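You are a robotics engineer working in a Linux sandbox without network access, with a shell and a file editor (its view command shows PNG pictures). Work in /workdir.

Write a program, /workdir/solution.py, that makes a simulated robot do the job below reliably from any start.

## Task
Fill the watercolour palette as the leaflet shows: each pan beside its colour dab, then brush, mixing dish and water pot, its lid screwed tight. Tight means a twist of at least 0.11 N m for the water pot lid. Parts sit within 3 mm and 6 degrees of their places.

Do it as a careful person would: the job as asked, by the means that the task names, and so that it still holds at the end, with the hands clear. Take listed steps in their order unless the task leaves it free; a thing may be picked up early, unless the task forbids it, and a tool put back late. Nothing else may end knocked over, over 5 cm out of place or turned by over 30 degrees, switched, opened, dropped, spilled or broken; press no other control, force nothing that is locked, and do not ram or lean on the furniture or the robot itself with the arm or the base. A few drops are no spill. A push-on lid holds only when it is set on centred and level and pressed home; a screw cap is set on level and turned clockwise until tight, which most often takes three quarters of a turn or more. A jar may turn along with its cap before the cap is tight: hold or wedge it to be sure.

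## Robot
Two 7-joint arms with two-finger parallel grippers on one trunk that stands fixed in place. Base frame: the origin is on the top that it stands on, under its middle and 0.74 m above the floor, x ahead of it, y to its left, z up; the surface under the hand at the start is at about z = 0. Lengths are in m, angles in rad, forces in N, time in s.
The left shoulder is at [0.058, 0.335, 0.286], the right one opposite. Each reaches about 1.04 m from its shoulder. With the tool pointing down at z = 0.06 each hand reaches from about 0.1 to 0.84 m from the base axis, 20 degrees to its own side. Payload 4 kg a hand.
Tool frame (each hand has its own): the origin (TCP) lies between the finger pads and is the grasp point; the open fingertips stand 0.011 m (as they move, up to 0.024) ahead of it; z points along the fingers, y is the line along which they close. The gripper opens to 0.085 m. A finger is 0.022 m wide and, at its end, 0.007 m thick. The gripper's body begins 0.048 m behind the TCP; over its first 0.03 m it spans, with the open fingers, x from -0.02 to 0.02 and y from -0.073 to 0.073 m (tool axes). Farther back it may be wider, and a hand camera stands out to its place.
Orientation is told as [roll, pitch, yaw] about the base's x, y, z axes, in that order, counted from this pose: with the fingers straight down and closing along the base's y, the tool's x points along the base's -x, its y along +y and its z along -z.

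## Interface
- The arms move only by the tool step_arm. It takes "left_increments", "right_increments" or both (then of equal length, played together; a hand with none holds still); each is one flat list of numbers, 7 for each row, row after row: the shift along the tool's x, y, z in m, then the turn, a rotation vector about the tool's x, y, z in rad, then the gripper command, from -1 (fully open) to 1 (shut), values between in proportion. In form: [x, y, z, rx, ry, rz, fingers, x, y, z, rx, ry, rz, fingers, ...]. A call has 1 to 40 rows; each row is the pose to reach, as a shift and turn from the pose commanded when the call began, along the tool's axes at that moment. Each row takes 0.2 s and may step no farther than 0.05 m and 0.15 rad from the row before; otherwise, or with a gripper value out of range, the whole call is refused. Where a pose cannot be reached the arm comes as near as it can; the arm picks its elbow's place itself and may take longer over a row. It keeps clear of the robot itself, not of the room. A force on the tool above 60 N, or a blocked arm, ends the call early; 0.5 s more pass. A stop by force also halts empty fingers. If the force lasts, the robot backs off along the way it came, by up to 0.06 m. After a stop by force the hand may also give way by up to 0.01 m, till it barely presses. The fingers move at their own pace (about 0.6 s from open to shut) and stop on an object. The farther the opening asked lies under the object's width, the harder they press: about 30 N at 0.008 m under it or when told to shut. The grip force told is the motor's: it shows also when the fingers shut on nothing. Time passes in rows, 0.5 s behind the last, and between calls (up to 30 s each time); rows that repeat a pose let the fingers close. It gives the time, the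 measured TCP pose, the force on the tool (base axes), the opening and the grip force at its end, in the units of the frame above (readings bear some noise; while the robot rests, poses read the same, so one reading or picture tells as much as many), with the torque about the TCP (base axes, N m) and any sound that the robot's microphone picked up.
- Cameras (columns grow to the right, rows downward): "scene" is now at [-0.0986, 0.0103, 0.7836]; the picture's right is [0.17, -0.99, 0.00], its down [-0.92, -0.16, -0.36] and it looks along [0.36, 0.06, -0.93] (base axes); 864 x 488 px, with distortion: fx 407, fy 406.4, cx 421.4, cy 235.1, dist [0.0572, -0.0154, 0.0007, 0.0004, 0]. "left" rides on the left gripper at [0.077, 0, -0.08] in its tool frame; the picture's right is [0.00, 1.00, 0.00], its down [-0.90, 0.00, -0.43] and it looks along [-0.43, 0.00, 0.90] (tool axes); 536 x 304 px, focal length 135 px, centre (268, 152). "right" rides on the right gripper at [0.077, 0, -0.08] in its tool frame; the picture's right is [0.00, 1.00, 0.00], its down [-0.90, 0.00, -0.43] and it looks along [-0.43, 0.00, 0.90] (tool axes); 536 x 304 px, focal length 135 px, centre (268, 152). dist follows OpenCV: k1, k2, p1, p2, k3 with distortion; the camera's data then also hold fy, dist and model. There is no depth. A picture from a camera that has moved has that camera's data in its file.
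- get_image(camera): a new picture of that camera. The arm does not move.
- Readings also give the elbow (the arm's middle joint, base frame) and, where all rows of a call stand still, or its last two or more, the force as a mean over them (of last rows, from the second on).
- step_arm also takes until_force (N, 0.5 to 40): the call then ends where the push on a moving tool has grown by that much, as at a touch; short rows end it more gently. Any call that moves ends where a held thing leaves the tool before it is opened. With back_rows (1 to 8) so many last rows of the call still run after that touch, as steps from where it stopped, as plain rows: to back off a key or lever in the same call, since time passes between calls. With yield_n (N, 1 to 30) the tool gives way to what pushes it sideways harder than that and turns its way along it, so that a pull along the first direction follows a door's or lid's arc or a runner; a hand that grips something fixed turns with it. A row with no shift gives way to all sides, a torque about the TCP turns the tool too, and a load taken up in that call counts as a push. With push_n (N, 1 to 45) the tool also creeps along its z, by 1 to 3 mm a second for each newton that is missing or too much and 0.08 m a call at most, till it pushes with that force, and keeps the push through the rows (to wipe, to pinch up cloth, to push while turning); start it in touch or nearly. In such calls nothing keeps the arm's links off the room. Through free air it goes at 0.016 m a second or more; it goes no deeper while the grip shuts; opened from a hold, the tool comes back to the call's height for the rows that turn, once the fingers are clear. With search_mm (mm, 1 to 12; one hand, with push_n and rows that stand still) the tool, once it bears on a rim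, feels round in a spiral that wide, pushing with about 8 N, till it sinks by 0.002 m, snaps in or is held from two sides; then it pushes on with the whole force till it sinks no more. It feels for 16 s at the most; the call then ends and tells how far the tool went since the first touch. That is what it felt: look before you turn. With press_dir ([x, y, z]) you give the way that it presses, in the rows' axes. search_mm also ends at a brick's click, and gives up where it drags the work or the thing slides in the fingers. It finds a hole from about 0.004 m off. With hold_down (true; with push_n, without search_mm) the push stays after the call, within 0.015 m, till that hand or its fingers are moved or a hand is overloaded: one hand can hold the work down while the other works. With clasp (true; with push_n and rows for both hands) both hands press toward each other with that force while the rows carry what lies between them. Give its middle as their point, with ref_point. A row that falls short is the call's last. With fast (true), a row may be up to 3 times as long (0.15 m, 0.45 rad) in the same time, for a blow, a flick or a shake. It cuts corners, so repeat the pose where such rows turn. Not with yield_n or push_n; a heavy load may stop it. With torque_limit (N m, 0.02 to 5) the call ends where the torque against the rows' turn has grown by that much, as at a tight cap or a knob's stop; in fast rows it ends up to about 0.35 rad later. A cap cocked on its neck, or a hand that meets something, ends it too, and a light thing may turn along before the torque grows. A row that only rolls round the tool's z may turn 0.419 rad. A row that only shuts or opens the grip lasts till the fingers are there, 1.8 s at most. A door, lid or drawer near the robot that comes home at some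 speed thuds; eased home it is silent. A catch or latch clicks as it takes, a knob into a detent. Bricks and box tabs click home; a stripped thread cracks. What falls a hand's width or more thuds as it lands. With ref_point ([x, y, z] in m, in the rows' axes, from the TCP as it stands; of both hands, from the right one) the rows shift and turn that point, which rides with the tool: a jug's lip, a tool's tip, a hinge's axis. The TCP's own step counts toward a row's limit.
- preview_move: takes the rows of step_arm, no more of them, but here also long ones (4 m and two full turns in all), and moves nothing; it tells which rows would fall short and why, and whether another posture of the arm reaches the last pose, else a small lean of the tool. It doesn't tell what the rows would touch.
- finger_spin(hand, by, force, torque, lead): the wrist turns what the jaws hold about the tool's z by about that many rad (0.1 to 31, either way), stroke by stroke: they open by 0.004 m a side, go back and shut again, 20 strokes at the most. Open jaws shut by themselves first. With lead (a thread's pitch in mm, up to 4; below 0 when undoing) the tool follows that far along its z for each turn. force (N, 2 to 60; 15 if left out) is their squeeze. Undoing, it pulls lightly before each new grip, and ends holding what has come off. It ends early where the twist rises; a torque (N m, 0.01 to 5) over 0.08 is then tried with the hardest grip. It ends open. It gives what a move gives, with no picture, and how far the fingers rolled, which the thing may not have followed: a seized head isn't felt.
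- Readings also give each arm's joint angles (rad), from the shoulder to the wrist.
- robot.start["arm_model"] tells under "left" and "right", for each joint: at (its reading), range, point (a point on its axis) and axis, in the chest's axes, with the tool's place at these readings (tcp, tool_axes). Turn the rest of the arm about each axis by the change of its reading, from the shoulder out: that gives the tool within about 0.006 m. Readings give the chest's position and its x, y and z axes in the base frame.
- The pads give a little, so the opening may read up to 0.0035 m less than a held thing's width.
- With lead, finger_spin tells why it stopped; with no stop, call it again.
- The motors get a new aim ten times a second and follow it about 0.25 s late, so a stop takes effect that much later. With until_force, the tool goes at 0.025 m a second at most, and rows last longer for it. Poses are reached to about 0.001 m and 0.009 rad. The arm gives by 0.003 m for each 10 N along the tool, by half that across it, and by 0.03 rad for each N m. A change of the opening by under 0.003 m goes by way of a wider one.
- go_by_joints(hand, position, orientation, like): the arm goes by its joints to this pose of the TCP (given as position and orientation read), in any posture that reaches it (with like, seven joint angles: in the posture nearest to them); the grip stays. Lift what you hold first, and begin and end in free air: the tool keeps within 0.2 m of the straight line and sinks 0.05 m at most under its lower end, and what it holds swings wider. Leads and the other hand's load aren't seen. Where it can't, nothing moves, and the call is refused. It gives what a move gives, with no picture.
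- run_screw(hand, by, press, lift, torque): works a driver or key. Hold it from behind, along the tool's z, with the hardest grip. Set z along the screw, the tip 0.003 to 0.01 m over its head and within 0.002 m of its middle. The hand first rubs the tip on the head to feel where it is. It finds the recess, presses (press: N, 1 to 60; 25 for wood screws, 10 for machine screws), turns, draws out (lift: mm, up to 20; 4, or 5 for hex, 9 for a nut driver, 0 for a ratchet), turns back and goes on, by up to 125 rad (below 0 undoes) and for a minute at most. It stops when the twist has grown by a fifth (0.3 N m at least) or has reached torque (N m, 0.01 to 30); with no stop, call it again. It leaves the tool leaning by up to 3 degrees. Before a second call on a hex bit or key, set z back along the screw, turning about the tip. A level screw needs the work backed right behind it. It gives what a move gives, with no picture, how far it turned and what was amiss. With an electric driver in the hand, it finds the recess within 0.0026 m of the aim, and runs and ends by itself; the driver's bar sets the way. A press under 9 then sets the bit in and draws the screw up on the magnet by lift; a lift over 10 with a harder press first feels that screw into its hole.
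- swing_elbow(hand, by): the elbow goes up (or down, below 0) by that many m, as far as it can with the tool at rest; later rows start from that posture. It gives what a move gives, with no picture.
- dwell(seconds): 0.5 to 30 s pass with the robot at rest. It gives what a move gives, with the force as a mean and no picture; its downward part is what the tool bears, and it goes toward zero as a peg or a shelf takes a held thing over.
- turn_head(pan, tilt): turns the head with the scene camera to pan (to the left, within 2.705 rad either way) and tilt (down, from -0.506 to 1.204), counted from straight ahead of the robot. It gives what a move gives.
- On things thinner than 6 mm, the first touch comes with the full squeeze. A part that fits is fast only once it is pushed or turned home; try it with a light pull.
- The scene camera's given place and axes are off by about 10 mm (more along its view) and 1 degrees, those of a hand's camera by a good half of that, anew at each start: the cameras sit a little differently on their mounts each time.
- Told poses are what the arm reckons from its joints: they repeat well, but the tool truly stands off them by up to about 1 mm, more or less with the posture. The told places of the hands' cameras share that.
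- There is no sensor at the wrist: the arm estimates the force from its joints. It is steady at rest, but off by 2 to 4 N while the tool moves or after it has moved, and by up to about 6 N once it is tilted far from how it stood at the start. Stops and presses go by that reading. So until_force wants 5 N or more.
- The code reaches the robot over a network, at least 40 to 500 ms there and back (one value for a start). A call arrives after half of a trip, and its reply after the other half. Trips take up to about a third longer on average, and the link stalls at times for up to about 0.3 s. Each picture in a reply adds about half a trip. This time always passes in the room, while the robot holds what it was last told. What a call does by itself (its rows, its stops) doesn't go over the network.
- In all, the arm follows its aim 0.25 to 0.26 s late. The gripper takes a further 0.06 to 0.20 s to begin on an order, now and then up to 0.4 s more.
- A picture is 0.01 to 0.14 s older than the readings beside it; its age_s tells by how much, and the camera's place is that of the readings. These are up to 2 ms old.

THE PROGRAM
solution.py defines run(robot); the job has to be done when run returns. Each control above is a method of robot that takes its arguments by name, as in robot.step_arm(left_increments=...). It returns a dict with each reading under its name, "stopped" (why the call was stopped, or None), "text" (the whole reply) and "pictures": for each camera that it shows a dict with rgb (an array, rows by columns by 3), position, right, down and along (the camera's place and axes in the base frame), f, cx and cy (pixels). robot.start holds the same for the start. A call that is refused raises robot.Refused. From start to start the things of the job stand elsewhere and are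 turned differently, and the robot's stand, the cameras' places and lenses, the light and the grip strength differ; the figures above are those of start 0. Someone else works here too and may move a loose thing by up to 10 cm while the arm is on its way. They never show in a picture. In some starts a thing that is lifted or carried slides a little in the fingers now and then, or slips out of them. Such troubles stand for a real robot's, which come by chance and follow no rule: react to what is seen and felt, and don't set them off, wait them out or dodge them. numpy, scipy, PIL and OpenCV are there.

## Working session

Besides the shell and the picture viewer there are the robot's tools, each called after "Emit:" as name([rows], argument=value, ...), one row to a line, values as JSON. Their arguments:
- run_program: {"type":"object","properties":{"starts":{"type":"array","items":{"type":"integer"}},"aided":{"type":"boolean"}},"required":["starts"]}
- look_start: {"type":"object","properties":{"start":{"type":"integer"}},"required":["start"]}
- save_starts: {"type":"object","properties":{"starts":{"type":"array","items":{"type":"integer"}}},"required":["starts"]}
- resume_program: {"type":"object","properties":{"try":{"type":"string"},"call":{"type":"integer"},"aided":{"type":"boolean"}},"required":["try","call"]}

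Start 0 reads:
t: 0.0
left_position: [0.4847, 0.246, 0.3392]
left_orientation: [0.0, 0.0, 0.002]
left_force: [0.0, 0.0, 0.0]
left_torque: [0.0, 0.0, 0.0]
left_finger_gap: 0.0853
left_grip_force: 0.1
left_joint angles: [-0.386, 0.419, -0.897, 1.384, 0.325, 1.491, 2.648]
left_elbow: [0.212, 0.4001, 0.6718]
right_position: [0.4492, -0.097, 0.2983]
right_orientation: [0.0, 0.0, 0.0]
right_force: [0.0, 0.0, 0.0]
right_torque: [0.0, 0.0, 0.0]
right_finger_gap: 0.0853
right_grip_force: 0.1
right_joint angles: [0.182, 0.412, -0.538, 1.428, 0.211, 1.36, 2.416]
right_elbow: [0.2241, -0.3061, 0.673]
chest position: [-0.0001, 0.0, 0.2858]
chest axes: [[1.0, 0.0004, 0.0], [-0.0004, 1.0, 0.0], [0.0, 0.0, 1.0]]
head pan, tilt: [0.168, 1.201]
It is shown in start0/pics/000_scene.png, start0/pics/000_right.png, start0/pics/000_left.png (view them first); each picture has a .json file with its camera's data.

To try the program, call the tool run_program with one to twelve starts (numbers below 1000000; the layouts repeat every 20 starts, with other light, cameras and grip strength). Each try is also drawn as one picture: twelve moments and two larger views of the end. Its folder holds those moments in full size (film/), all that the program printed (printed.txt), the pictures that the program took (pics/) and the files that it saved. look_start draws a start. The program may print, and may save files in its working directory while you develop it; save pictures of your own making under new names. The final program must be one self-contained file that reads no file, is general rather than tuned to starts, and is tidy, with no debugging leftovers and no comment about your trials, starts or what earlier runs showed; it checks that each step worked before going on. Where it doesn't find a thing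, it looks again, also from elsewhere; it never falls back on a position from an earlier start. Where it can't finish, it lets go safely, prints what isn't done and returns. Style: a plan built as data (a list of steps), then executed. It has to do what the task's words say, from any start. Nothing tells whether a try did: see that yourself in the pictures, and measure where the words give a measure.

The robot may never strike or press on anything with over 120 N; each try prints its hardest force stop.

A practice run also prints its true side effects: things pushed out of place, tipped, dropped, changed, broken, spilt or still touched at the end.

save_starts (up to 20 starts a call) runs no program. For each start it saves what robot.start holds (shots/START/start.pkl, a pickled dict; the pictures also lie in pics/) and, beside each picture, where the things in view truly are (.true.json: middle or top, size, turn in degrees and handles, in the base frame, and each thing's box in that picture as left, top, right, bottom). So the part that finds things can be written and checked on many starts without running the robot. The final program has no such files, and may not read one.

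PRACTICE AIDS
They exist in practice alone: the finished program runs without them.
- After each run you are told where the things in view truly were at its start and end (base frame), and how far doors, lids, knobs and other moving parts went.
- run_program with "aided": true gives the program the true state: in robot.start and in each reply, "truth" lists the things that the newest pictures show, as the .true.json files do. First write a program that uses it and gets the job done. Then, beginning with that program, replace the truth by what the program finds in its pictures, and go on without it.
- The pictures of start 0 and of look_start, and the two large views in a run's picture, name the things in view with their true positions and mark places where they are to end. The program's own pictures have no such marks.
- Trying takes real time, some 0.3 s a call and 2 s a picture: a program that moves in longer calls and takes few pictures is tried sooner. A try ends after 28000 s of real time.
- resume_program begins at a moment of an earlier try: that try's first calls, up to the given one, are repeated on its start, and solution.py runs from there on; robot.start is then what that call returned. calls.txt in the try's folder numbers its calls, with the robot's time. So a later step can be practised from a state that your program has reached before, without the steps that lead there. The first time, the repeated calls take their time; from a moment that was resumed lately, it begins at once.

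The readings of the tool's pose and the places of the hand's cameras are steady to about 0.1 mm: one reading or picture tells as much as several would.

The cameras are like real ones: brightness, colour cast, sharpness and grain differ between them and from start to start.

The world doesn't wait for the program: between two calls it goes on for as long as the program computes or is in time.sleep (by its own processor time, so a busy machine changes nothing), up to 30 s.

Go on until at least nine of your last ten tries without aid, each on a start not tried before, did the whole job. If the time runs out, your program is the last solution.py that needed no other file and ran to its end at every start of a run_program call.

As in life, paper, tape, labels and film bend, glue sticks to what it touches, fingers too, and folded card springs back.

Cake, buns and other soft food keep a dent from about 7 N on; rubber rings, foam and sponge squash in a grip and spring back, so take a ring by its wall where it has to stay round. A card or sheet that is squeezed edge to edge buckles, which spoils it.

```bash
cd /workdir; ls -laR . | head -50; cat start0/pics/*.json; nproc; python3 -c "import cv2, numpy, scipy; print(cv2.__version__, numpy.__version__, scipy.__version__)"
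```

```text
.:
total 16
drwxr-xr-x  4 agent agent 4096 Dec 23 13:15 .
drwxr-xr-x 22 root  root  4096 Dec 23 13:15 ..
drwxr-xr-x  2 agent agent 4096 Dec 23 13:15 pics
drwxr-xr-x  3 agent agent 4096 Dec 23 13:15 start0

./pics:
total 8
drwxr-xr-x 2 agent agent 4096 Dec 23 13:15 .
drwxr-xr-x 4 agent agent 4096 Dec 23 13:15 ..

./start0:
total 12
drwxr-xr-x 3 agent agent 4096 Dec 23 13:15 .
drwxr-xr-x 4 agent agent 4096 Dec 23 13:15 ..
drwxr-xr-x 2 agent agent 4096 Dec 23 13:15 pics

./start0/pics:
total 1072
drwxr-xr-x 2 agent agent   4096 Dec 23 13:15 .
drwxr-xr-x 3 agent agent   4096 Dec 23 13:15 ..
-rw-r--r-- 1 agent agent    194 Jan  1  1970 000_left.json
-rw-r--r-- 1 agent agent 255730 Jan  1  1970 000_left.png
-rw-r--r-- 1 agent agent    195 Jan  1  1970 000_right.json
-rw-r--r-- 1 agent agent 254110 Jan  1  1970 000_right.png
-rw-r--r-- 1 agent agent    273 Jan  1  1970 000_scene.json
-rw-r--r-- 1 agent agent 560443 Jan  1  1970 000_scene.png
{"position": [0.4071, 0.2461, 0.4195], "right": [-0.0002, 1.0, 0.0011], "down": [0.9034, -0.0004, 0.429], "along": [0.429, 0.0011, -0.9034], "f": 135.3, "cx": 268.0, "cy": 152.0, "age_s": 0.118}{"position": [0.3731, -0.0963, 0.379], "right": [0.0005, 1.0, 0.0005], "down": [0.9036, -0.0007, 0.4285], "along": [0.4285, 0.0002, -0.9036], "f": 135.3, "cx": 268.0, "cy": 152.0, "age_s": 0.114}{"position": [-0.0986, 0.0103, 0.7836], "right": [0.167, -0.986, 0.0], "down": [-0.919, -0.1556, -0.3624], "along": [0.3573, 0.0605, -0.932], "f": 407.0, "cx": 421.4, "cy": 235.1, "fy": 406.4, "dist": [0.0572, -0.0154, 0.0007, 0.0004, 0], "model": "radial", "age_s": 0.105}2
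4.12.0 2.3.5 1.16.1
```

View /workdir/start0/pics/000_scene.png

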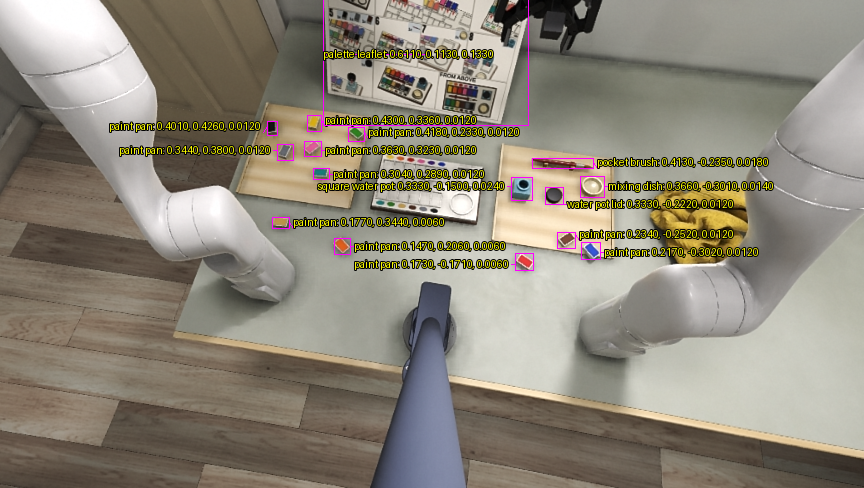

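View /workdir/start0/pics/000_right.png

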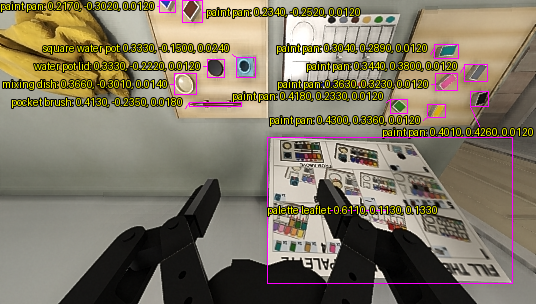

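View /workdir/start0/pics/000_left.png

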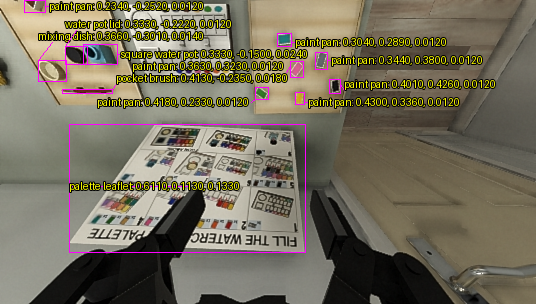

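Emit:
save_starts(starts=[0,1,2,3,4,5,6,7,8,9,10,11,12,13,14,15,16,17,18,19])

```text
shots/0: start.pkl, pics/000_scene.true.json, pics/000_right.true.json, pics/000_left.true.json
shots/1: start.pkl, pics/000_scene.true.json, pics/000_right.true.json, pics/000_left.true.json
shots/2: start.pkl, pics/000_scene.true.json, pics/000_right.true.json, pics/000_left.true.json
shots/3: start.pkl, pics/000_scene.true.json, pics/000_right.true.json, pics/000_left.true.json
shots/4: start.pkl, pics/000_scene.true.json, pics/000_right.true.json, pics/000_left.true.json
shots/5: start.pkl, pics/000_scene.true.json, pics/000_right.true.json, pics/000_left.true.json
shots/6: start.pkl, pics/000_scene.true.json, pics/000_right.true.json, pics/000_left.true.json
shots/7: start.pkl, pics/000_scene.true.json, pics/000_right.true.json, pics/000_left.true.json
shots/8: start.pkl, pics/000_scene.true.json, pics/000_right.true.json, pics/000_left.true.json
shots/9: start.pkl, pics/000_scene.true.json, pics/000_right.true.json, pics/000_left.true.json
shots/10: start.pkl, pics/000_scene.true.json, pics/000_right.true.json, pics/000_left.true.json
shots/11: start.pkl, pics/000_scene.true.json, pics/000_right.true.json, pics/000_left.true.json
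shots/12: start.pkl, pics/000_scene.true.json, pics/000_right.true.json, pics/000_left.true.json
shots/13: start.pkl, pics/000_scene.true.json, pics/000_right.true.json, pics/000_left.true.json
shots/14: start.pkl, pics/000_scene.true.json, pics/000_right.true.json, pics/000_left.true.json
shots/15: start.pkl, pics/000_scene.true.json, pics/000_right.true.json, pics/000_left.true.json
shots/16: start.pkl, pics/000_scene.true.json, pics/000_right.true.json, pics/000_left.true.json
shots/17: start.pkl, pics/000_scene.true.json, pics/000_right.true.json, pics/000_left.true.json
shots/18: start.pkl, pics/000_scene.true.json, pics/000_right.true.json, pics/000_left.true.json
shots/19: start.pkl, pics/000_scene.true.json, pics/000_right.true.json, pics/000_left.true.json
```

Emit:
look_start(start=1)

```text
t: 0.0
left_position: [0.4344, 0.1523, 0.3129]
left_orientation: [0.0, 0.0, 0.002]
left_force: [0.0, 0.0, 0.0]
left_torque: [0.0, 0.0, 0.0]
left_finger_gap: 0.0852
left_grip_force: 0.0
left_joint angles: [-0.021, 0.323, -0.639, 1.518, 0.195, 1.363, 2.508]
left_elbow: [0.1899, 0.3391, 0.6859]
right_position: [0.4665, -0.2795, 0.2892]
right_orientation: [0.0, 0.0, 0.0]
right_force: [0.0, 0.0, 0.0]
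right_torque: [0.0, 0.0, 0.0]
right_finger_gap: 0.0852
right_grip_force: 0.1
right_joint angles: [-0.707, 0.667, -1.454, 1.583, 0.663, 1.489, 2.361]
right_elbow: [0.247, -0.5037, 0.6209]
chest position: [-0.0001, -0.0001, 0.2859]
chest axes: [[1.0, 0.0004, 0.0], [-0.0004, 1.0, 0.0], [0.0, 0.0, 1.0]]
head pan, tilt: [-0.103, 1.164]
pictures: runs/002_start1/pics/000_scene.png, runs/002_start1/pics/000_right.png, runs/002_start1/pics/000_left.png
```

```bash
cd /workdir; ls -R shots/0; cat shots/0/pics/000_scene.true.json; echo; python3 -c "
import pickle
d=pickle.load(open('shots/0/start.pkl','rb'))
for k,v in d.items():
    if k=='pictures':
        for c,p in v.items(): print(c,{a:(b.shape if a=='rgb' else b) for a,b in p.items()})
    else: print(k,repr(v))
"
```

```text
shots/0:
pics
start.pkl

shots/0/pics:
000_left.json
000_left.png
000_left.true.json
000_right.json
000_right.png
000_right.true.json
000_scene.json
000_scene.png
000_scene.true.json
{"time_s": 0.0, "things": [{"name": "paint pan", "centre": [0.43, 0.336, 0.012], "size": [0.019, 0.03, 0.013], "yaw": -93.0, "tilt": 0, "foot_top_z": [0.006, 0.019], "box": [307, 115, 321, 131]}, {"name": "paint pan", "centre": [0.147, 0.206, 0.006], "size": [0.019, 0.03, 0.013], "yaw": -37.0, "tilt": 0, "foot_top_z": [0.0, 0.013], "box": [334, 238, 350, 254]}, {"name": "paint pan", "centre": [0.173, -0.171, 0.006], "size": [0.019, 0.03, 0.013], "yaw": -28.0, "tilt": 0, "foot_top_z": [0.0, 0.013], "box": [515, 253, 533, 270]}, {"name": "paint pan", "centre": [0.363, 0.323, 0.012], "size": [0.019, 0.03, 0.013], "yaw": -126.0, "tilt": 0, "foot_top_z": [0.006, 0.019], "box": [304, 141, 321, 156]}, {"name": "paint pan", "centre": [0.217, -0.302, 0.012], "size": [0.019, 0.03, 0.013], "yaw": 134.0, "tilt": 0, "foot_top_z": [0.006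, 0.019], "box": [581, 242, 600, 259]}, {"name": "paint pan", "centre": [0.304, 0.289, 0.012], "size": [0.019, 0.03, 0.013], "yaw": 5.0, "tilt": 0, "foot_top_z": [0.006, 0.019], "box": [313, 168, 329, 179]}, {"name": "paint pan", "centre": [0.418, 0.233, 0.012], "size": [0.019, 0.03, 0.013], "yaw": -33.0, "tilt": 0, "foot_top_z": [0.006, 0.019], "box": [348, 127, 364, 141]}, {"name": "paint pan", "centre": [0.177, 0.344, 0.006], "size": [0.019, 0.03, 0.013], "yaw": 3.0, "tilt": 0, "foot_top_z": [0.0, 0.013], "box": [272, 217, 289, 228]}, {"name": "paint pan", "centre": [0.234, -0.252, 0.012], "size": [0.019, 0.03, 0.013], "yaw": -139.0, "tilt": 0, "foot_top_z": [0.006, 0.019], "box": [557, 232, 575, 248]}, {"name": "paint pan", "centre": [0.344, 0.38, 0.012], "size": [0.019, 0.03, 0.013], "yaw": 81.0, "tilt": 0, "foot_top_z": [0.006, 0.019], "box": [277, 144, 293, 160]}, {"name": "paint pan", "centre": [0.401, 0.426, 0.012], "size": [0.019, 0.03, 0.013], "yaw": -72.0, "tilt": 0, "foot_top_z": [0.006, 0.019], "box": [267, 121, 277, 135]}, {"name": "pocket brush", "centre": [0.413, -0.235, 0.018], "size": [0.134, 0.009, 0.009], "yaw": -90.0, "tilt": 9, "foot_top_z": [0.013, 0.023], "box": [532, 158, 593, 168]}, {"name": "square water pot", "centre": [0.333, -0.15, 0.024], "size": [0.036, 0.036, 0.036], "yaw": -90.0, "tilt": 0, "foot_top_z": [0.006, 0.042], "box": [511, 177, 532, 200]}, {"name": "mixing dish", "centre": [0.366, -0.301, 0.014], "size": [0.044, 0.044, 0.015], "yaw": -81.0, "tilt": 0, "foot_top_z": [0.006, 0.021], "box": [580, 176, 604, 197]}, {"name": "water pot lid", "centre": [0.333, -0.222, 0.012], "size": [0.034, 0.034, 0.012], "yaw": -90.0, "tilt": 0, "foot_top_z": [0.006, 0.019], "box": [545, 187, 563, 204]}, {"name": "palette leaflet", "centre": [0.611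, 0.113, 0.133], "size": [0.42, 0.193, 0.265], "yaw": -93.0, "tilt": 0, "foot_top_z": [0.0, 0.265], "box": [323, -21, 528, 125]}]}
stopped None
text 't: 0.0\nleft_position: [0.4847, 0.246, 0.3392]\nleft_orientation: [0.0, 0.0, 0.002]\nleft_force: [0.0, 0.0, 0.0]\nleft_torque: [0.0, 0.0, 0.0]\nleft_finger_gap: 0.0853\nleft_grip_force: 0.1\nleft_joint angles: [-0.386, 0.419, -0.897, 1.384, 0.325, 1.491, 2.648]\nleft_elbow: [0.212, 0.4001, 0.6718]\nright_position: [0.4492, -0.097, 0.2983]\nright_orientation: [0.0, 0.0, 0.0]\nright_force: [0.0, 0.0, 0.0]\nright_torque: [0.0, 0.0, 0.0]\nright_finger_gap: 0.0853\nright_grip_force: 0.1\nright_joint angles: [0.182, 0.412, -0.538, 1.428, 0.211, 1.36, 2.416]\nright_elbow: [0.2241, -0.3061, 0.673]\nchest position: [-0.0001, 0.0, 0.2858]\nchest axes: [[1.0, 0.0004, 0.0], [-0.0004, 1.0, 0.0], [0.0, 0.0, 1.0]]\nhead pan, tilt: [0.168, 1.201]'
t 0.0
left_position [0.4847, 0.246, 0.3392]
left_orientation [0.0, 0.0, 0.002]
left_force [0.0, 0.0, 0.0]
left_torque [0.0, 0.0, 0.0]
left_finger_gap 0.0853
left_grip_force 0.1
left_joint angles [-0.386, 0.419, -0.897, 1.384, 0.325, 1.491, 2.648]
left_elbow [0.212, 0.4001, 0.6718]
right_position [0.4492, -0.097, 0.2983]
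right_orientation [0.0, 0.0, 0.0]
right_force [0.0, 0.0, 0.0]
right_torque [0.0, 0.0, 0.0]
right_finger_gap 0.0853
right_grip_force 0.1
right_joint angles [0.182, 0.412, -0.538, 1.428, 0.211, 1.36, 2.416]
right_elbow [0.2241, -0.3061, 0.673]
chest position [-0.0001, 0.0, 0.2858]
chest axes [[1.0, 0.0004, 0.0], [-0.0004, 1.0, 0.0], [0.0, 0.0, 1.0]]
head pan, tilt [0.168, 1.201]
scene {'position': array([-0.0986,  0.0103,  0.7836]), 'right': array([ 0.167, -0.986,  0.   ]), 'down': array([-0.919 , -0.1556, -0.3624]), 'along': array([ 0.3573,  0.0605, -0.932 ]), 'f': 407.0, 'cx': 421.4, 'cy': 235.1, 'fy': 406.4, 'dist': array([ 0.0572, -0.0154,  0.0007,  0.0004,  0.    ]), 'model': 'radial', 'age_s': 0.105, 'rgb': (488, 864, 3)}
right {'position': array([ 0.3731, -0.0963,  0.379 ]), 'right': array([5.e-04, 1.e+00, 5.e-04]), 'down': array([ 9.036e-01, -7.000e-04,  4.285e-01]), 'along': array([ 4.285e-01,  2.000e-04, -9.036e-01]), 'f': 135.3, 'cx': 268.0, 'cy': 152.0, 'age_s': 0.114, 'rgb': (304, 536, 3)}
left {'position': array([0.4071, 0.2461, 0.4195]), 'right': array([-2.0e-04,  1.0e+00,  1.1e-03]), 'down': array([ 9.034e-01, -4.000e-04,  4.290e-01]), 'along': array([ 0.429 ,  0.0011, -0.9034]), 'f': 135.3, 'cx': 268.0, 'cy': 152.0, 'age_s': 0.118, 'rgb': (304, 536, 3)}
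arm_model {'left': {'at': [-0.38589, 0.41975, -0.89745, 1.3844, 0.32533, 1.49051, 2.64679], 'range': [[-3.05433, 3.05433], [-2.19911, 2.19911], [-3.05433, 3.05433], [0.03491, 2.53073], [-3.05433, 3.05433], [-2.04204, 2.04204], [-3.05433, 3.05433]], 'point': [[0.06, 0.33, -0.1283], [0.058, 0.335, 0.0], [0.135, 0.3732, 0.1922], [0.2117, 0.4, 0.3863], [0.3919, 0.2961, 0.3716], [0.4848, 0.2459, 0.3631], [0.4847, 0.2457, 0.1956]], 'axis': [[0.0, 0.0, -1.0], [-0.3764, 0.9265, 0.0], [0.3775, 0.1534, 0.9132], [0.4268, 0.8464, -0.3186], [0.8775, -0.4727, -0.0804], [0.4742, 0.8804, 0.0], [-0.0002, 0.0001, -1.0]], 'slides': [False, False, False, False, False, False, False], 'tcp': [0.4846, 0.2458, 0.0536], 'tool_axes': [[-1.0, -0.0007, 0.0002], [-0.0007, 1.0, 0.0001], [-0.0002, 0.0001, -1.0]]}, 'right': {'at': [0.18117, 0.41172, -0.53739, 1.42855, 0.21101, 1.35944, 2.41536], 'range': [[-3.05433, 3.05433], [-2.19911, 2.19911], [-3.05433, 3.05433], [0.03491, 2.53073], [-3.05433, 3.05433], [-2.04204, 2.04204], [-3.05433, 3.05433]], 'point': [[0.06, -0.33, -0.1283], [0.061, -0.3353, 0.0], [0.1449, -0.3264, 0.1928], [0.2238, -0.3064, 0.3869], [0.3722, -0.1662, 0.3444], [0.4496, -0.0973, 0.3221], [0.4494, -0.0973, 0.1547]], 'axis': [[0.0, 0.0, 1.0], [-0.1802, 0.9836, 0.0], [-0.3936, -0.0721, -0.9165], [-0.6163, 0.7604, 0.2048], [-0.731, -0.6491, 0.2103], [-0.664, 0.7478, 0.0], [0.0004, 0.0003, 1.0]], 'slides': [False, False, False, False, False, False, False], 'tcp': [0.4493, -0.0973, 0.0126], 'tool_axes': [[-1.0, 0.0001, 0.0004], [0.0001, 1.0, -0.0003], [-0.0004, -0.0003, -1.0]]}}
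```

View /workdir/runs/002_start1/pics/000_scene.png

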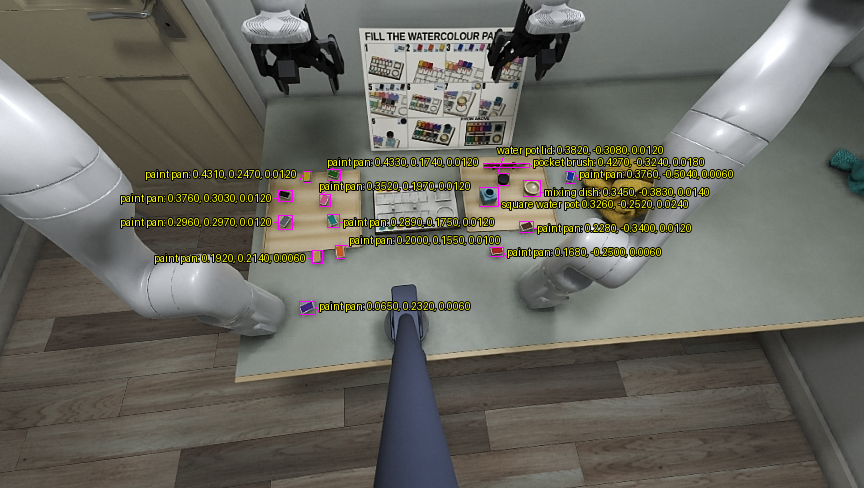

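```bash
cd /workdir; python3 -c "
import json,pickle
for s in range(20):
    T={}
    for c in ['scene','left','right']:
        for t in json.load(open(f'shots/{s}/pics/000_{c}.true.json'))['things']:
            T[(t['name'],tuple(t['centre']) if 'centre' in t else None)]=t
    d=pickle.load(open(f'shots/{s}/start.pkl','rb'))
    pans=[t for t in T.values() if t['name']=='paint pan']
    print(s,len(pans),' '.join('(%.2f %.2f %.3f%s)'%(*t['centre'],' T%d'%t['tilt'] if t['tilt'] else '') for t in pans))
    print('    ',' | '.join('%s %s y%d t%d'%(t['name'][-9:],t['centre'],t['yaw'],t['tilt']) for t in T.values() if t['name']!='paint pan'))
"
python3 -c "
from PIL import Image
for k in range(2):
    W=Image.new('RGB',(1728,1464))
    for i in range(6):
        W.paste(Image.open(f'/workdir/shots/{k*6+i+2}/pics/000_scene.png'),((i%2)*864,(i//2)*488))
    W.save(f'/workdir/pics/all{k}.png')
"
```

```text
0 11 (0.43 0.34 0.012) (0.15 0.21 0.006) (0.17 -0.17 0.006) (0.36 0.32 0.012) (0.22 -0.30 0.012) (0.30 0.29 0.012) (0.42 0.23 0.012) (0.18 0.34 0.006) (0.23 -0.25 0.012) (0.34 0.38 0.012) (0.40 0.43 0.012)
     ket brush [0.413, -0.235, 0.018] y-90 t9 | water pot [0.333, -0.15, 0.024] y-90 t0 | xing dish [0.366, -0.301, 0.014] y-81 t0 | r pot lid [0.333, -0.222, 0.012] y-90 t0 | e leaflet [0.611, 0.113, 0.133] y-93 t0
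1 12 (0.43 0.25 0.012) (0.20 0.15 0.010 T15) (0.17 -0.25 0.006) (0.35 0.20 0.012) (0.07 0.23 0.006) (0.38 -0.50 0.006) (0.29 0.17 0.012) (0.43 0.17 0.012) (0.19 0.21 0.006) (0.23 -0.34 0.012) (0.30 0.30 0.012) (0.38 0.30 0.012)
     ket brush [0.427, -0.324, 0.018] y-92 t9 | water pot [0.326, -0.252, 0.024] y10 t0 | xing dish [0.345, -0.383, 0.014] y-92 t0 | r pot lid [0.382, -0.308, 0.012] y26 t0
2 12 (0.42 0.32 0.012) (0.20 0.33 0.006) (0.27 -0.18 0.012) (0.35 0.34 0.012) (0.28 0.39 0.012) (0.13 -0.28 0.006) (0.38 0.29 0.012) (0.46 0.27 0.011 T19) (0.25 0.32 0.012) (0.14 -0.13 0.006) (0.33 0.39 0.012) (0.59 0.40 0.006)
     ket brush [0.42, -0.236, 0.018] y-91 t9 | water pot [0.379, -0.166, 0.024] y16 t0 | xing dish [0.355, -0.32, 0.014] y25 t0 | r pot lid [0.292, -0.234, 0.012] y128 t0
3 12 (0.53 0.28 0.006) (0.29 0.20 0.012) (0.14 -0.15 0.006) (0.33 0.30 0.012) (0.23 0.32 0.012) (0.26 -0.36 0.012) (0.37 0.24 0.012) (0.45 0.18 0.012) (0.28 0.25 0.012) (0.26 -0.28 0.012) (0.37 0.38 0.012) (0.60 0.29 0.006)
     ket brush [0.418, -0.287, 0.018] y-95 t9 | water pot [0.345, -0.196, 0.024] y-95 t0 | xing dish [0.312, -0.337, 0.014] y175 t0 | r pot lid [0.357, -0.253, 0.012] y177 t0
4 12 (0.43 0.28 0.006) (0.10 0.22 0.006) (0.22 -0.20 0.012) (0.34 0.33 0.012) (0.17 0.42 0.012) (0.15 -0.29 0.010 T12) (0.30 0.23 0.012) (0.36 0.25 0.012) (0.23 0.35 0.012) (0.08 -0.16 0.006) (0.28 0.38 0.012) (0.42 0.37 0.009 T13)
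     ket brush [0.365, -0.247, 0.018] y-88 t9 | water pot [0.312, -0.141, 0.024] y171 t0 | xing dish [0.304, -0.311, 0.014] y-4 t0 | r pot lid [0.285, -0.237, 0.012] y-88 t0
5 11 (0.39 0.43 0.012) (0.21 0.25 0.006) (0.14 -0.08 0.006) (0.30 0.40 0.012) (0.08 -0.11 0.006) (0.27 0.32 0.012) (0.44 0.36 0.012) (0.25 0.38 0.012) (0.19 -0.12 0.009 T9) (0.32 0.52 0.012) (0.43 0.48 0.012)
     ket brush [0.413, -0.135, 0.018] y-90 t9 | water pot [0.282, -0.059, 0.024] y33 t0 | xing dish [0.29, -0.293, 0.008] y-113 t0 | r pot lid [0.301, -0.147, 0.012] y-46 t0 | rts board [0.33, -0.125, 0.01] y-90 t0
6 10 (0.45 0.40 0.012) (0.16 0.29 0.006) (0.18 -0.02 0.006) (0.34 0.43 0.012) (0.27 -0.29 0.006) (0.32 0.31 0.012) (0.39 0.31 0.012) (0.18 -0.12 0.006) (0.28 0.47 0.012) (0.39 0.47 0.012)
     ket brush [0.416, -0.126, 0.018] y-89 t9 | water pot [0.355, -0.027, 0.024] y-113 t0 | xing dish [0.408, -0.3, 0.008] y64 t0 | r pot lid [0.307, -0.142, 0.012] y-162 t0 | e leaflet [0.575, 0.172, 0.133] y-90 t0 | rts board [0.333, -0.117, 0.01] y-89 t0
7 12 (0.46 0.21 0.012) (0.21 0.13 0.010 T14) (0.24 -0.22 0.012) (0.31 0.21 0.012) (0.10 0.22 0.006) (0.31 -0.41 0.012) (0.38 0.11 0.012) (0.46 0.15 0.012) (0.27 0.25 0.012) (0.18 -0.24 0.006) (0.35 0.31 0.012) (0.46 0.30 0.012)
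     ket brush [0.439, -0.322, 0.018] y-90 t9 | water pot [0.359, -0.237, 0.024] y-90 t0 | xing dish [0.359, -0.384, 0.014] y-90 t0 | r pot lid [0.36, -0.293, 0.012] y-93 t0
8 12 (0.44 0.32 0.012) (0.22 0.28 0.012) (0.30 -0.16 0.012) (0.33 0.33 0.012) (0.26 0.38 0.012) (0.12 -0.20 0.006) (0.38 0.29 0.012) (0.43 0.14 0.006) (0.25 0.33 0.012) (0.20 -0.20 0.006) (0.32 0.41 0.012) (0.52 0.37 0.006)
     ket brush [0.426, -0.266, 0.018] y-95 t9 | water pot [0.385, -0.171, 0.024] y39 t0 | xing dish [0.357, -0.307, 0.014] y87 t0 | r pot lid [0.348, -0.245, 0.012] y-95 t0
9 11 (0.41 0.42 0.012) (0.20 0.30 0.006) (0.23 -0.08 0.012) (0.28 0.42 0.012) (0.09 -0.15 0.006) (0.27 0.34 0.012) (0.44 0.38 0.012) (0.16 0.50 0.006) (0.22 -0.18 0.012) (0.31 0.48 0.012) (0.39 0.48 0.012)
     ket brush [0.415, -0.154, 0.018] y-84 t9 | water pot [0.314, -0.061, 0.024] y133 t0 | xing dish [0.366, -0.237, 0.014] y-156 t0 | r pot lid [0.374, -0.139, 0.012] y-2 t0 | e leaflet [0.592, 0.044, 0.133] y-88 t0
10 12 (0.40 0.28 0.012) (0.13 0.24 0.006) (0.15 -0.10 0.006) (0.33 0.29 0.012) (0.28 0.47 0.006) (0.15 -0.35 0.006) (0.29 0.23 0.012) (0.37 0.23 0.012) (0.21 0.30 0.012) (0.24 -0.18 0.012) (0.35 0.39 0.012) (0.46 0.41 0.006)
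     ket brush [0.413, -0.235, 0.018] y-90 t9 | water pot [0.333, -0.15, 0.024] y-90 t0 | xing dish [0.264, -0.305, 0.014] y41 t0 | r pot lid [0.339, -0.207, 0.012] y171 t0
11 12 (0.34 0.39 0.012) (0.16 0.26 0.011 T17) (0.16 -0.11 0.012) (0.28 0.36 0.012) (0.04 0.45 0.006) (0.05 -0.21 0.006) (0.26 0.28 0.012) (0.33 0.28 0.012) (0.15 0.30 0.010 T13) (0.23 -0.21 0.012) (0.23 0.41 0.012) (0.35 0.44 0.012)
     ket brush [0.363, -0.185, 0.018] y-90 t9 | water pot [0.278, -0.084, 0.024] y48 t0 | xing dish [0.429, -0.386, 0.008] y34 t0 | r pot lid [0.291, -0.153, 0.012] y155 t0
12 12 (0.35 0.19 0.012) (0.08 0.18 0.006) (0.16 -0.26 0.010 T13) (0.30 0.22 0.012) (0.20 0.33 0.012) (0.23 -0.43 0.012) (0.26 0.18 0.012) (0.37 0.13 0.012) (0.10 0.25 0.006) (0.22 -0.37 0.012) (0.30 0.27 0.012) (0.46 0.22 0.006)
     ket brush [0.369, -0.357, 0.018] y-94 t9 | water pot [0.296, -0.267, 0.024] y-94 t0 | xing dish [0.285, -0.413, 0.014] y-94 t0 | r pot lid [0.291, -0.339, 0.012] y-94 t0
13 12 (0.33 0.20 0.012) (0.15 0.12 0.011 T18) (0.18 -0.27 0.012) (0.28 0.23 0.012) (0.17 0.27 0.012) (0.26 -0.49 0.006) (0.28 0.15 0.012) (0.41 0.14 0.010 T13) (0.15 0.21 0.006) (0.23 -0.32 0.012) (0.31 0.27 0.012) (0.53 0.26 0.006)
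     ket brush [0.363, -0.335, 0.018] y-90 t9 | water pot [0.283, -0.25, 0.024] y-90 t0 | xing dish [0.258, -0.412, 0.014] y126 t0 | r pot lid [0.283, -0.322, 0.012] y-90 t0
14 12 (0.51 0.32 0.006) (0.24 0.24 0.012) (0.20 -0.12 0.006) (0.36 0.33 0.012) (0.27 0.43 0.012) (0.35 -0.41 0.006) (0.36 0.26 0.012) (0.43 0.22 0.012) (0.20 0.29 0.010 T90) (0.17 -0.28 0.006) (0.34 0.38 0.012) (0.39 0.39 0.012)
     ket brush [0.462, -0.219, 0.018] y-86 t9 | water pot [0.41, -0.118, 0.024] y-52 t0 | xing dish [0.387, -0.287, 0.014] y-86 t0 | r pot lid [0.409, -0.198, 0.012] y-114 t0
15 12 (0.46 0.42 0.010 T12) (0.20 0.36 0.009 T22) (0.21 -0.03 0.006) (0.36 0.44 0.012) (0.23 0.51 0.012) (0.10 -0.17 0.006) (0.33 0.39 0.012) (0.47 0.33 0.010 T12) (0.21 0.42 0.012) (0.10 -0.01 0.006) (0.33 0.53 0.012) (0.45 0.53 0.012)
     ket brush [0.457, -0.132, 0.018] y-91 t9 | water pot [0.393, -0.06, 0.024] y-73 t0 | xing dish [0.412, -0.313, 0.008] y116 t0 | r pot lid [0.357, -0.148, 0.012] y-53 t0
16 12 (0.46 0.23 0.010 T15) (0.20 0.18 0.011 T18) (0.17 -0.26 0.006) (0.35 0.27 0.012) (0.27 0.38 0.012) (0.28 -0.46 0.006) (0.36 0.19 0.012) (0.43 0.11 0.006) (0.20 0.23 0.010 T18) (0.23 -0.29 0.012) (0.32 0.36 0.012) (0.41 0.30 0.012)
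     ket brush [0.413, -0.285, 0.018] y-90 t9 | water pot [0.306, -0.201, 0.024] y-65 t0 | xing dish [0.322, -0.344, 0.014] y44 t0 | r pot lid [0.35, -0.259, 0.012] y164 t0
17 11 (0.49 0.25 0.006) (0.25 0.20 0.012) (0.15 -0.19 0.006) (0.33 0.23 0.012) (0.25 0.30 0.012) (0.32 0.17 0.012) (0.54 0.23 0.006) (0.28 0.24 0.012) (0.20 -0.27 0.006) (0.38 0.31 0.012) (0.56 0.29 0.006)
     ket brush [0.448, -0.333, 0.018] y-83 t9 | water pot [0.358, -0.259, 0.024] y-83 t0 | xing dish [0.395, -0.414, 0.014] y46 t0 | r pot lid [0.356, -0.328, 0.012] y-173 t0 | rts board [0.365, -0.334, 0.01] y-83 t0
18 12 (0.41 0.23 0.012) (0.12 0.09 0.006) (0.19 -0.10 0.006) (0.30 0.24 0.012) (0.13 0.23 0.006) (0.23 -0.42 0.012) (0.32 0.17 0.012) (0.37 0.15 0.012) (0.24 0.19 0.012) (0.15 -0.21 0.006) (0.33 0.30 0.012) (0.36 0.26 0.012)
     ket brush [0.43, -0.371, 0.018] y-95 t9 | water pot [0.288, -0.265, 0.024] y43 t0 | xing dish [0.346, -0.426, 0.014] y-95 t0 | r pot lid [0.28, -0.32, 0.012] y103 t0
19 12 (0.37 0.31 0.012) (0.23 0.28 0.012) (0.29 -0.18 0.012) (0.33 0.33 0.012) (0.18 0.37 0.006) (0.20 -0.36 0.006) (0.34 0.22 0.012) (0.45 0.23 0.012 T26) (0.25 0.33 0.012) (0.24 -0.22 0.012) (0.33 0.40 0.012) (0.46 0.38 0.011 T17)
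     ket brush [0.413, -0.235, 0.018] y-90 t9 | water pot [0.339, -0.131, 0.024] y-10 t0 | xing dish [0.333, -0.297, 0.014] y-90 t0 | r pot lid [0.357, -0.237, 0.012] y-169 t0
```

View /workdir/pics/all0.png

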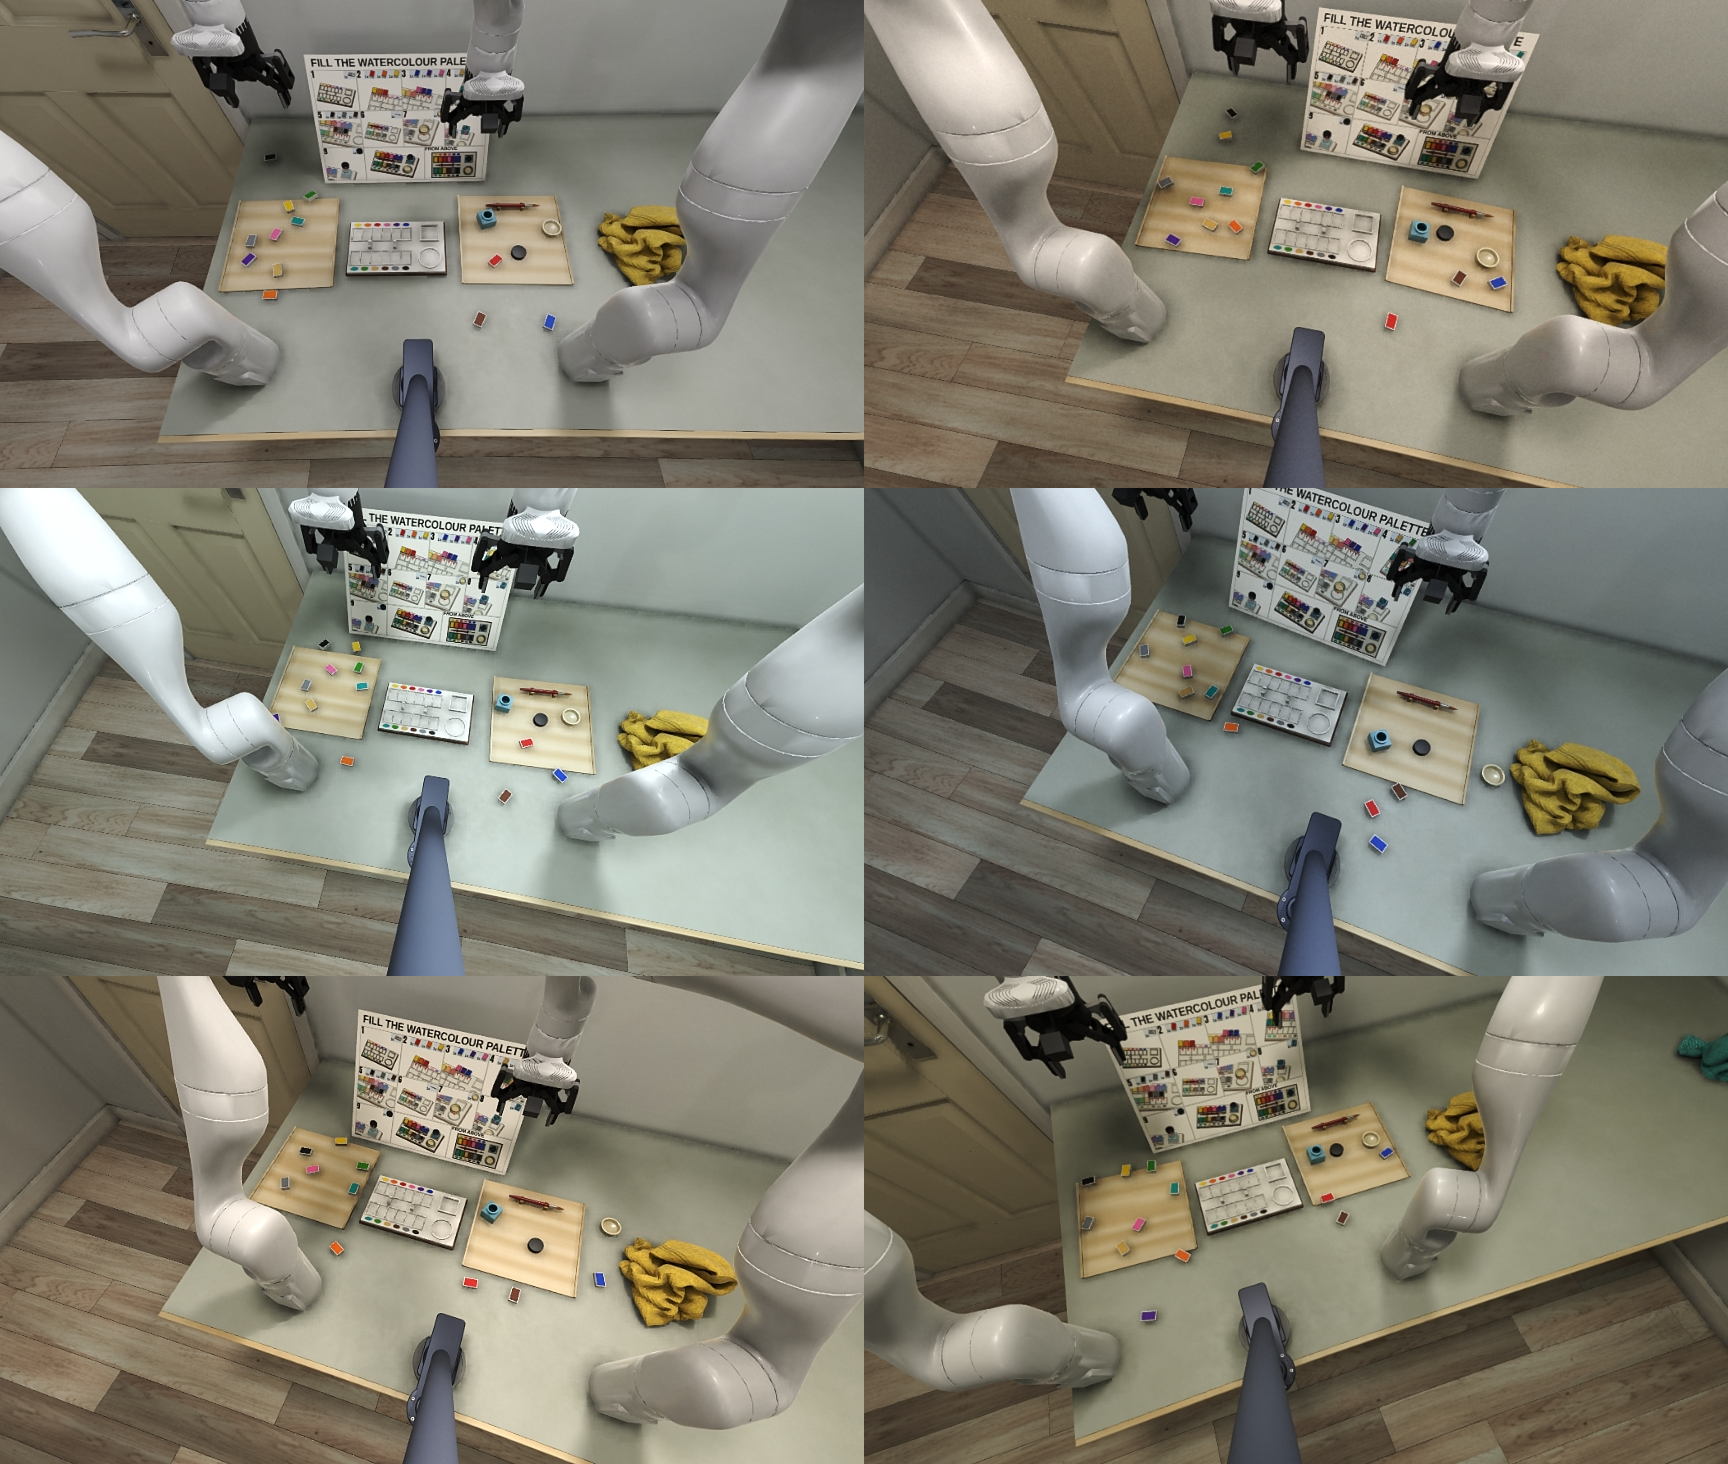

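```bash
mkdir -p /workdir/dev; cd /workdir; cat > dev/base.py <<'EOF'
import numpy as np, cv2, pickle, os, time
from scipy.spatial.transform import Rotation as Rot
R0=np.diag([-1.,1,-1])
def ori(roll=0,pitch=0,yaw=0): return Rot.from_euler('xyz',[roll,pitch,yaw]).as_matrix()@R0
class Arm:
    def __init__(s,robot,name):
        s.r=robot; s.n=name; s.read(robot.start); s.cp=s.p.copy(); s.cR=s.R.copy(); s.g=-1
    def read(s,d):
        s.d=d; s.p=np.array(d[s.n+'_position']); s.R=ori(*d[s.n+'_orientation']); s.F=np.array(d[s.n+'_force']); s.gap=d[s.n+'_finger_gap']
    def move(s,p=None,R=None,g=None,step=0.04,hold=0,**kw):
        p=s.cp if p is None else np.array(p,float); R=s.cR if R is None else R
        if g is not None: s.g=g
        d=s.cR.T@(p-s.cp); rv=Rot.from_matrix(s.cR.T@R).as_rotvec()
        n=int(max(1,np.ceil(np.linalg.norm(d)/step),np.ceil(np.linalg.norm(rv)/0.14)))
        rows=[]
        for i in list(range(1,n+1))+[n]*hold: rows+=list(d*i/n)+list(rv*i/n)+[s.g]
        out=s.r.step_arm(**{s.n+'_increments':[float(x) for x in rows]},**kw)
        s.read(out)
        if out['stopped']: s.cp=s.p.copy(); s.cR=s.R.copy(); print('STOP',out['stopped'])
        else: s.cp=p; s.cR=R
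        print(s.n,'t',out['t'],'p',s.p,'err',np.round((s.p-p)*1000,1),'rot',np.round(Rot.from_matrix(s.R@R.T).as_rotvec(),3),'F',s.F,'gap',s.gap,out[s.n+'_grip_force'],'q',out[s.n+'_joint angles'],list(out.get('pictures',{})))
        return out
EOF
cat dev/base.py > solution.py; cat >> solution.py <<'EOF'
def run(robot):
    print(os.getcwd(), os.listdir('.'), os.path.exists('/workdir/dev'), dir(robot))
    L=Arm(robot,'left'); R=Arm(robot,'right')
    shots=[]
    def snap(a):
        o=robot.get_image(camera=a.n); shots.append((o['pictures'][a.n],a.p,a.R)); return o
    o=R.move([0.35,-0.3,0.3]); print(o['text'])
    L.move([0.42,0.2,0.3],ori(0,-0.66,0))
    for y in (0.22,0.11,0.0):
        L.move([0.565,y,0.225]); o=snap(L)
    print(o['text'], o.keys())
    for y in (0.0,0.11,0.22):
        L.move([0.52,y,0.14]); snap(L)
    L.move([0.36,0.07,0.15],ori()); snap(L)
    L.move([0.36,0.07,0.06],ori()); snap(L)
    L.move([0.40,0.07,0.06],ori(0,0.44,0)); snap(L)
    L.move([0.40,0.02,0.06]); snap(L)
    L.move([0.40,0.12,0.06]); snap(L)
    L.move([0.33,0.07,0.07],ori(0,-0.4,0)); snap(L)
    L.move([0.33,0.02,0.07]); snap(L)
    L.move([0.33,0.3,0.3],ori())
    o=robot.get_image(camera='scene')
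    print(o.get('truth'))
    pickle.dump(shots,open('shots.pkl','wb'))
EOF
```

```text
(no output)
```

Emit:
run_program(starts=[0], aided=true)

```text
start 0: the program ran to its end; ended at 35 s after 30 calls; force stops 0; side effects: none; picture: runs/003_start0/film.png
truly, at the start (base frame, m): paint pan middle [0.43, 0.336, 0.012], turned -93.0 degrees; paint pan middle [0.147, 0.206, 0.006], turned -37.0 degrees; paint pan middle [0.173, -0.171, 0.006], turned -28.0 degrees; paint pan middle [0.363, 0.323, 0.012], turned -126.0 degrees; paint pan middle [0.217, -0.302, 0.012], turned 134.0 degrees; paint pan middle [0.304, 0.289, 0.012], turned 5.0 degrees; paint pan middle [0.418, 0.233, 0.012], turned -33.0 degrees; paint pan middle [0.177, 0.344, 0.006], turned 3.0 degrees; paint pan middle [0.234, -0.252, 0.012], turned -139.0 degrees; paint pan middle [0.344, 0.38, 0.012], turned 81.0 degrees; paint pan middle [0.401, 0.426, 0.012], turned -72.0 degrees; pocket brush middle [0.413, -0.235, 0.018], turned -90.0 degrees; square water pot middle [0.333, -0.15, 0.024], turned -90.0 degrees; mixing dish middle [0.366, -0.301, 0.014], turned -81.0 degrees; water pot lid middle [0.333, -0.222, 0.012], turned -90.0 degrees; palette leaflet middle [0.611, 0.113, 0.133], turned -93.0 degrees
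truly, at the end (base frame, m): paint pan middle [0.43, 0.336, 0.012], turned -93.0 degrees; paint pan middle [0.147, 0.206, 0.006], turned -37.0 degrees; paint pan middle [0.173, -0.171, 0.006], turned -28.0 degrees; paint pan middle [0.363, 0.323, 0.012], turned -126.0 degrees; paint pan middle [0.217, -0.302, 0.012], turned 134.0 degrees; paint pan middle [0.304, 0.289, 0.012], turned 5.0 degrees; paint pan middle [0.418, 0.233, 0.012], turned -33.0 degrees; paint pan middle [0.177, 0.344, 0.006], turned 3.0 degrees; paint pan middle [0.234, -0.252, 0.012], turned -139.0 degrees; paint pan middle [0.344, 0.38, 0.012], turned 81.0 degrees; paint pan middle [0.401, 0.426, 0.012], turned -72.0 degrees; pocket brush middle [0.413, -0.235, 0.018], turned -90.0 degrees; square water pot middle [0.333, -0.15, 0.024], turned -90.0 degrees; mixing dish middle [0.366, -0.301, 0.014], turned -81.0 degrees; water pot lid middle [0.333, -0.222, 0.012], turned -90.0 degrees; paint parts board middle [0.352, 0.335, 0.005], turned -89.0 degrees
, -0.665, -2.395, 2.169, -0.387, 0.244, 2.492] []
left t 34.0 p [0.3296 0.2999 0.3   ] err [-0.4 -0.1  0. ] rot [-0.007 -0.002 -0.002] F [-0.1 -1.9  1.1] gap 0.0853 0.0 q [-1.808, 0.113, -1.97, 1.927, 0.103, 1.258, 2.948] []
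[{'name': 'paint pan', 'centre': [0.43, 0.336, 0.012], 'size': [0.019, 0.03, 0.013], 'yaw': -93.0, 'tilt': 0, 'foot_top_z': [0.006, 0.019]}, {'name': 'paint pan', 'centre': [0.147, 0.206, 0.006], 'size': [0.019, 0.03, 0.013], 'yaw': -37.0, 'tilt': 0, 'foot_top_z': [0.0, 0.013]}, {'name': 'paint pan', 'centre': [0.173, -0.171, 0.006], 'size': [0.019, 0.03, 0.013], 'yaw': -28.0, 'tilt': 0, 'foot_top_z': [0.0, 0.013]}, {'name': 'paint pan', 'centre': [0.363, 0.323, 0.012], 'size': [0.019, 0.03, 0.013], 'yaw': -126.0, 'tilt': 0, 'foot_top_z': [0.006, 0.019]}, {'name': 'paint pan', 'centre': [0.217, -0.302, 0.012], 'size': [0.019, 0.03, 0.013], 'yaw': 134.0, 'tilt': 0, 'foot_top_z': [0.006, 0.019]}, {'name': 'paint pan', 'centre': [0.304, 0.289, 0.012], 'size': [0.019, 0.03, 0.013], 'yaw': 5.0, 'tilt': 0, 'foot_top_z': [0.006, 0.019]}, {'name': 'paint pan', 'centre': [0.418, 0.233, 0.012], 'size': [0.019, 0.03, 0.013], 'yaw': -33.0, 'tilt': 0, 'foot_top_z': [0.006, 0.019]}, {'name': 'paint pan', 'centre': [0.177, 0.344, 0.006], 'size': [0.019, 0.03, 0.013], 'yaw': 3.0, 'tilt': 0, 'foot_top_z': [0.0, 0.013]}, {'name': 'paint pan', 'centre': [0.234, -0.252, 0.012], 'size': [0.019, 0.03, 0.013], 'yaw': -139.0, 'tilt': 0, 'foot_top_z': [0.006, 0.019]}, {'name': 'paint pan', 'centre': [0.344, 0.38, 0.012], 'size': [0.019, 0.03, 0.013], 'yaw': 81.0, 'tilt': 0, 'foot_top_z': [0.006, 0.019]}, {'name': 'paint pan', 'centre': [0.401, 0.426, 0.012], 'size': [0.019, 0.03, 0.013], 'yaw': -72.0, 'tilt': 0, 'foot_top_z': [0.006, 0.019]}, {'name': 'pocket brush', 'centre': [0.413, -0.235, 0.018], 'size': [0.134, 0.009, 0.009], 'yaw': -90.0, 'tilt': 9, 'foot_top_z': [0.013, 0.023]}, {'name': 'square water pot', 'centre': [0.333, -0.15, 0.024], 'size': [0.036, 0.036, 0.036], 'yaw': -90.0, 'tilt':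 0, 'foot_top_z': [0.006, 0.042]}, {'name': 'mixing dish', 'centre': [0.366, -0.301, 0.014], 'size': [0.044, 0.044, 0.015], 'yaw': -81.0, 'tilt': 0, 'foot_top_z': [0.006, 0.021]}, {'name': 'water pot lid', 'centre': [0.333, -0.222, 0.012], 'size': [0.034, 0.034, 0.012], 'yaw': -90.0, 'tilt': 0, 'foot_top_z': [0.006, 0.019]}, {'name': 'paint parts board', 'centre': [0.352, 0.335, 0.005], 'size': [0.25, 0.24, 0.01], 'yaw': -89.0, 'tilt': 0, 'foot_top_z': [0.0, 0.01]}]
```

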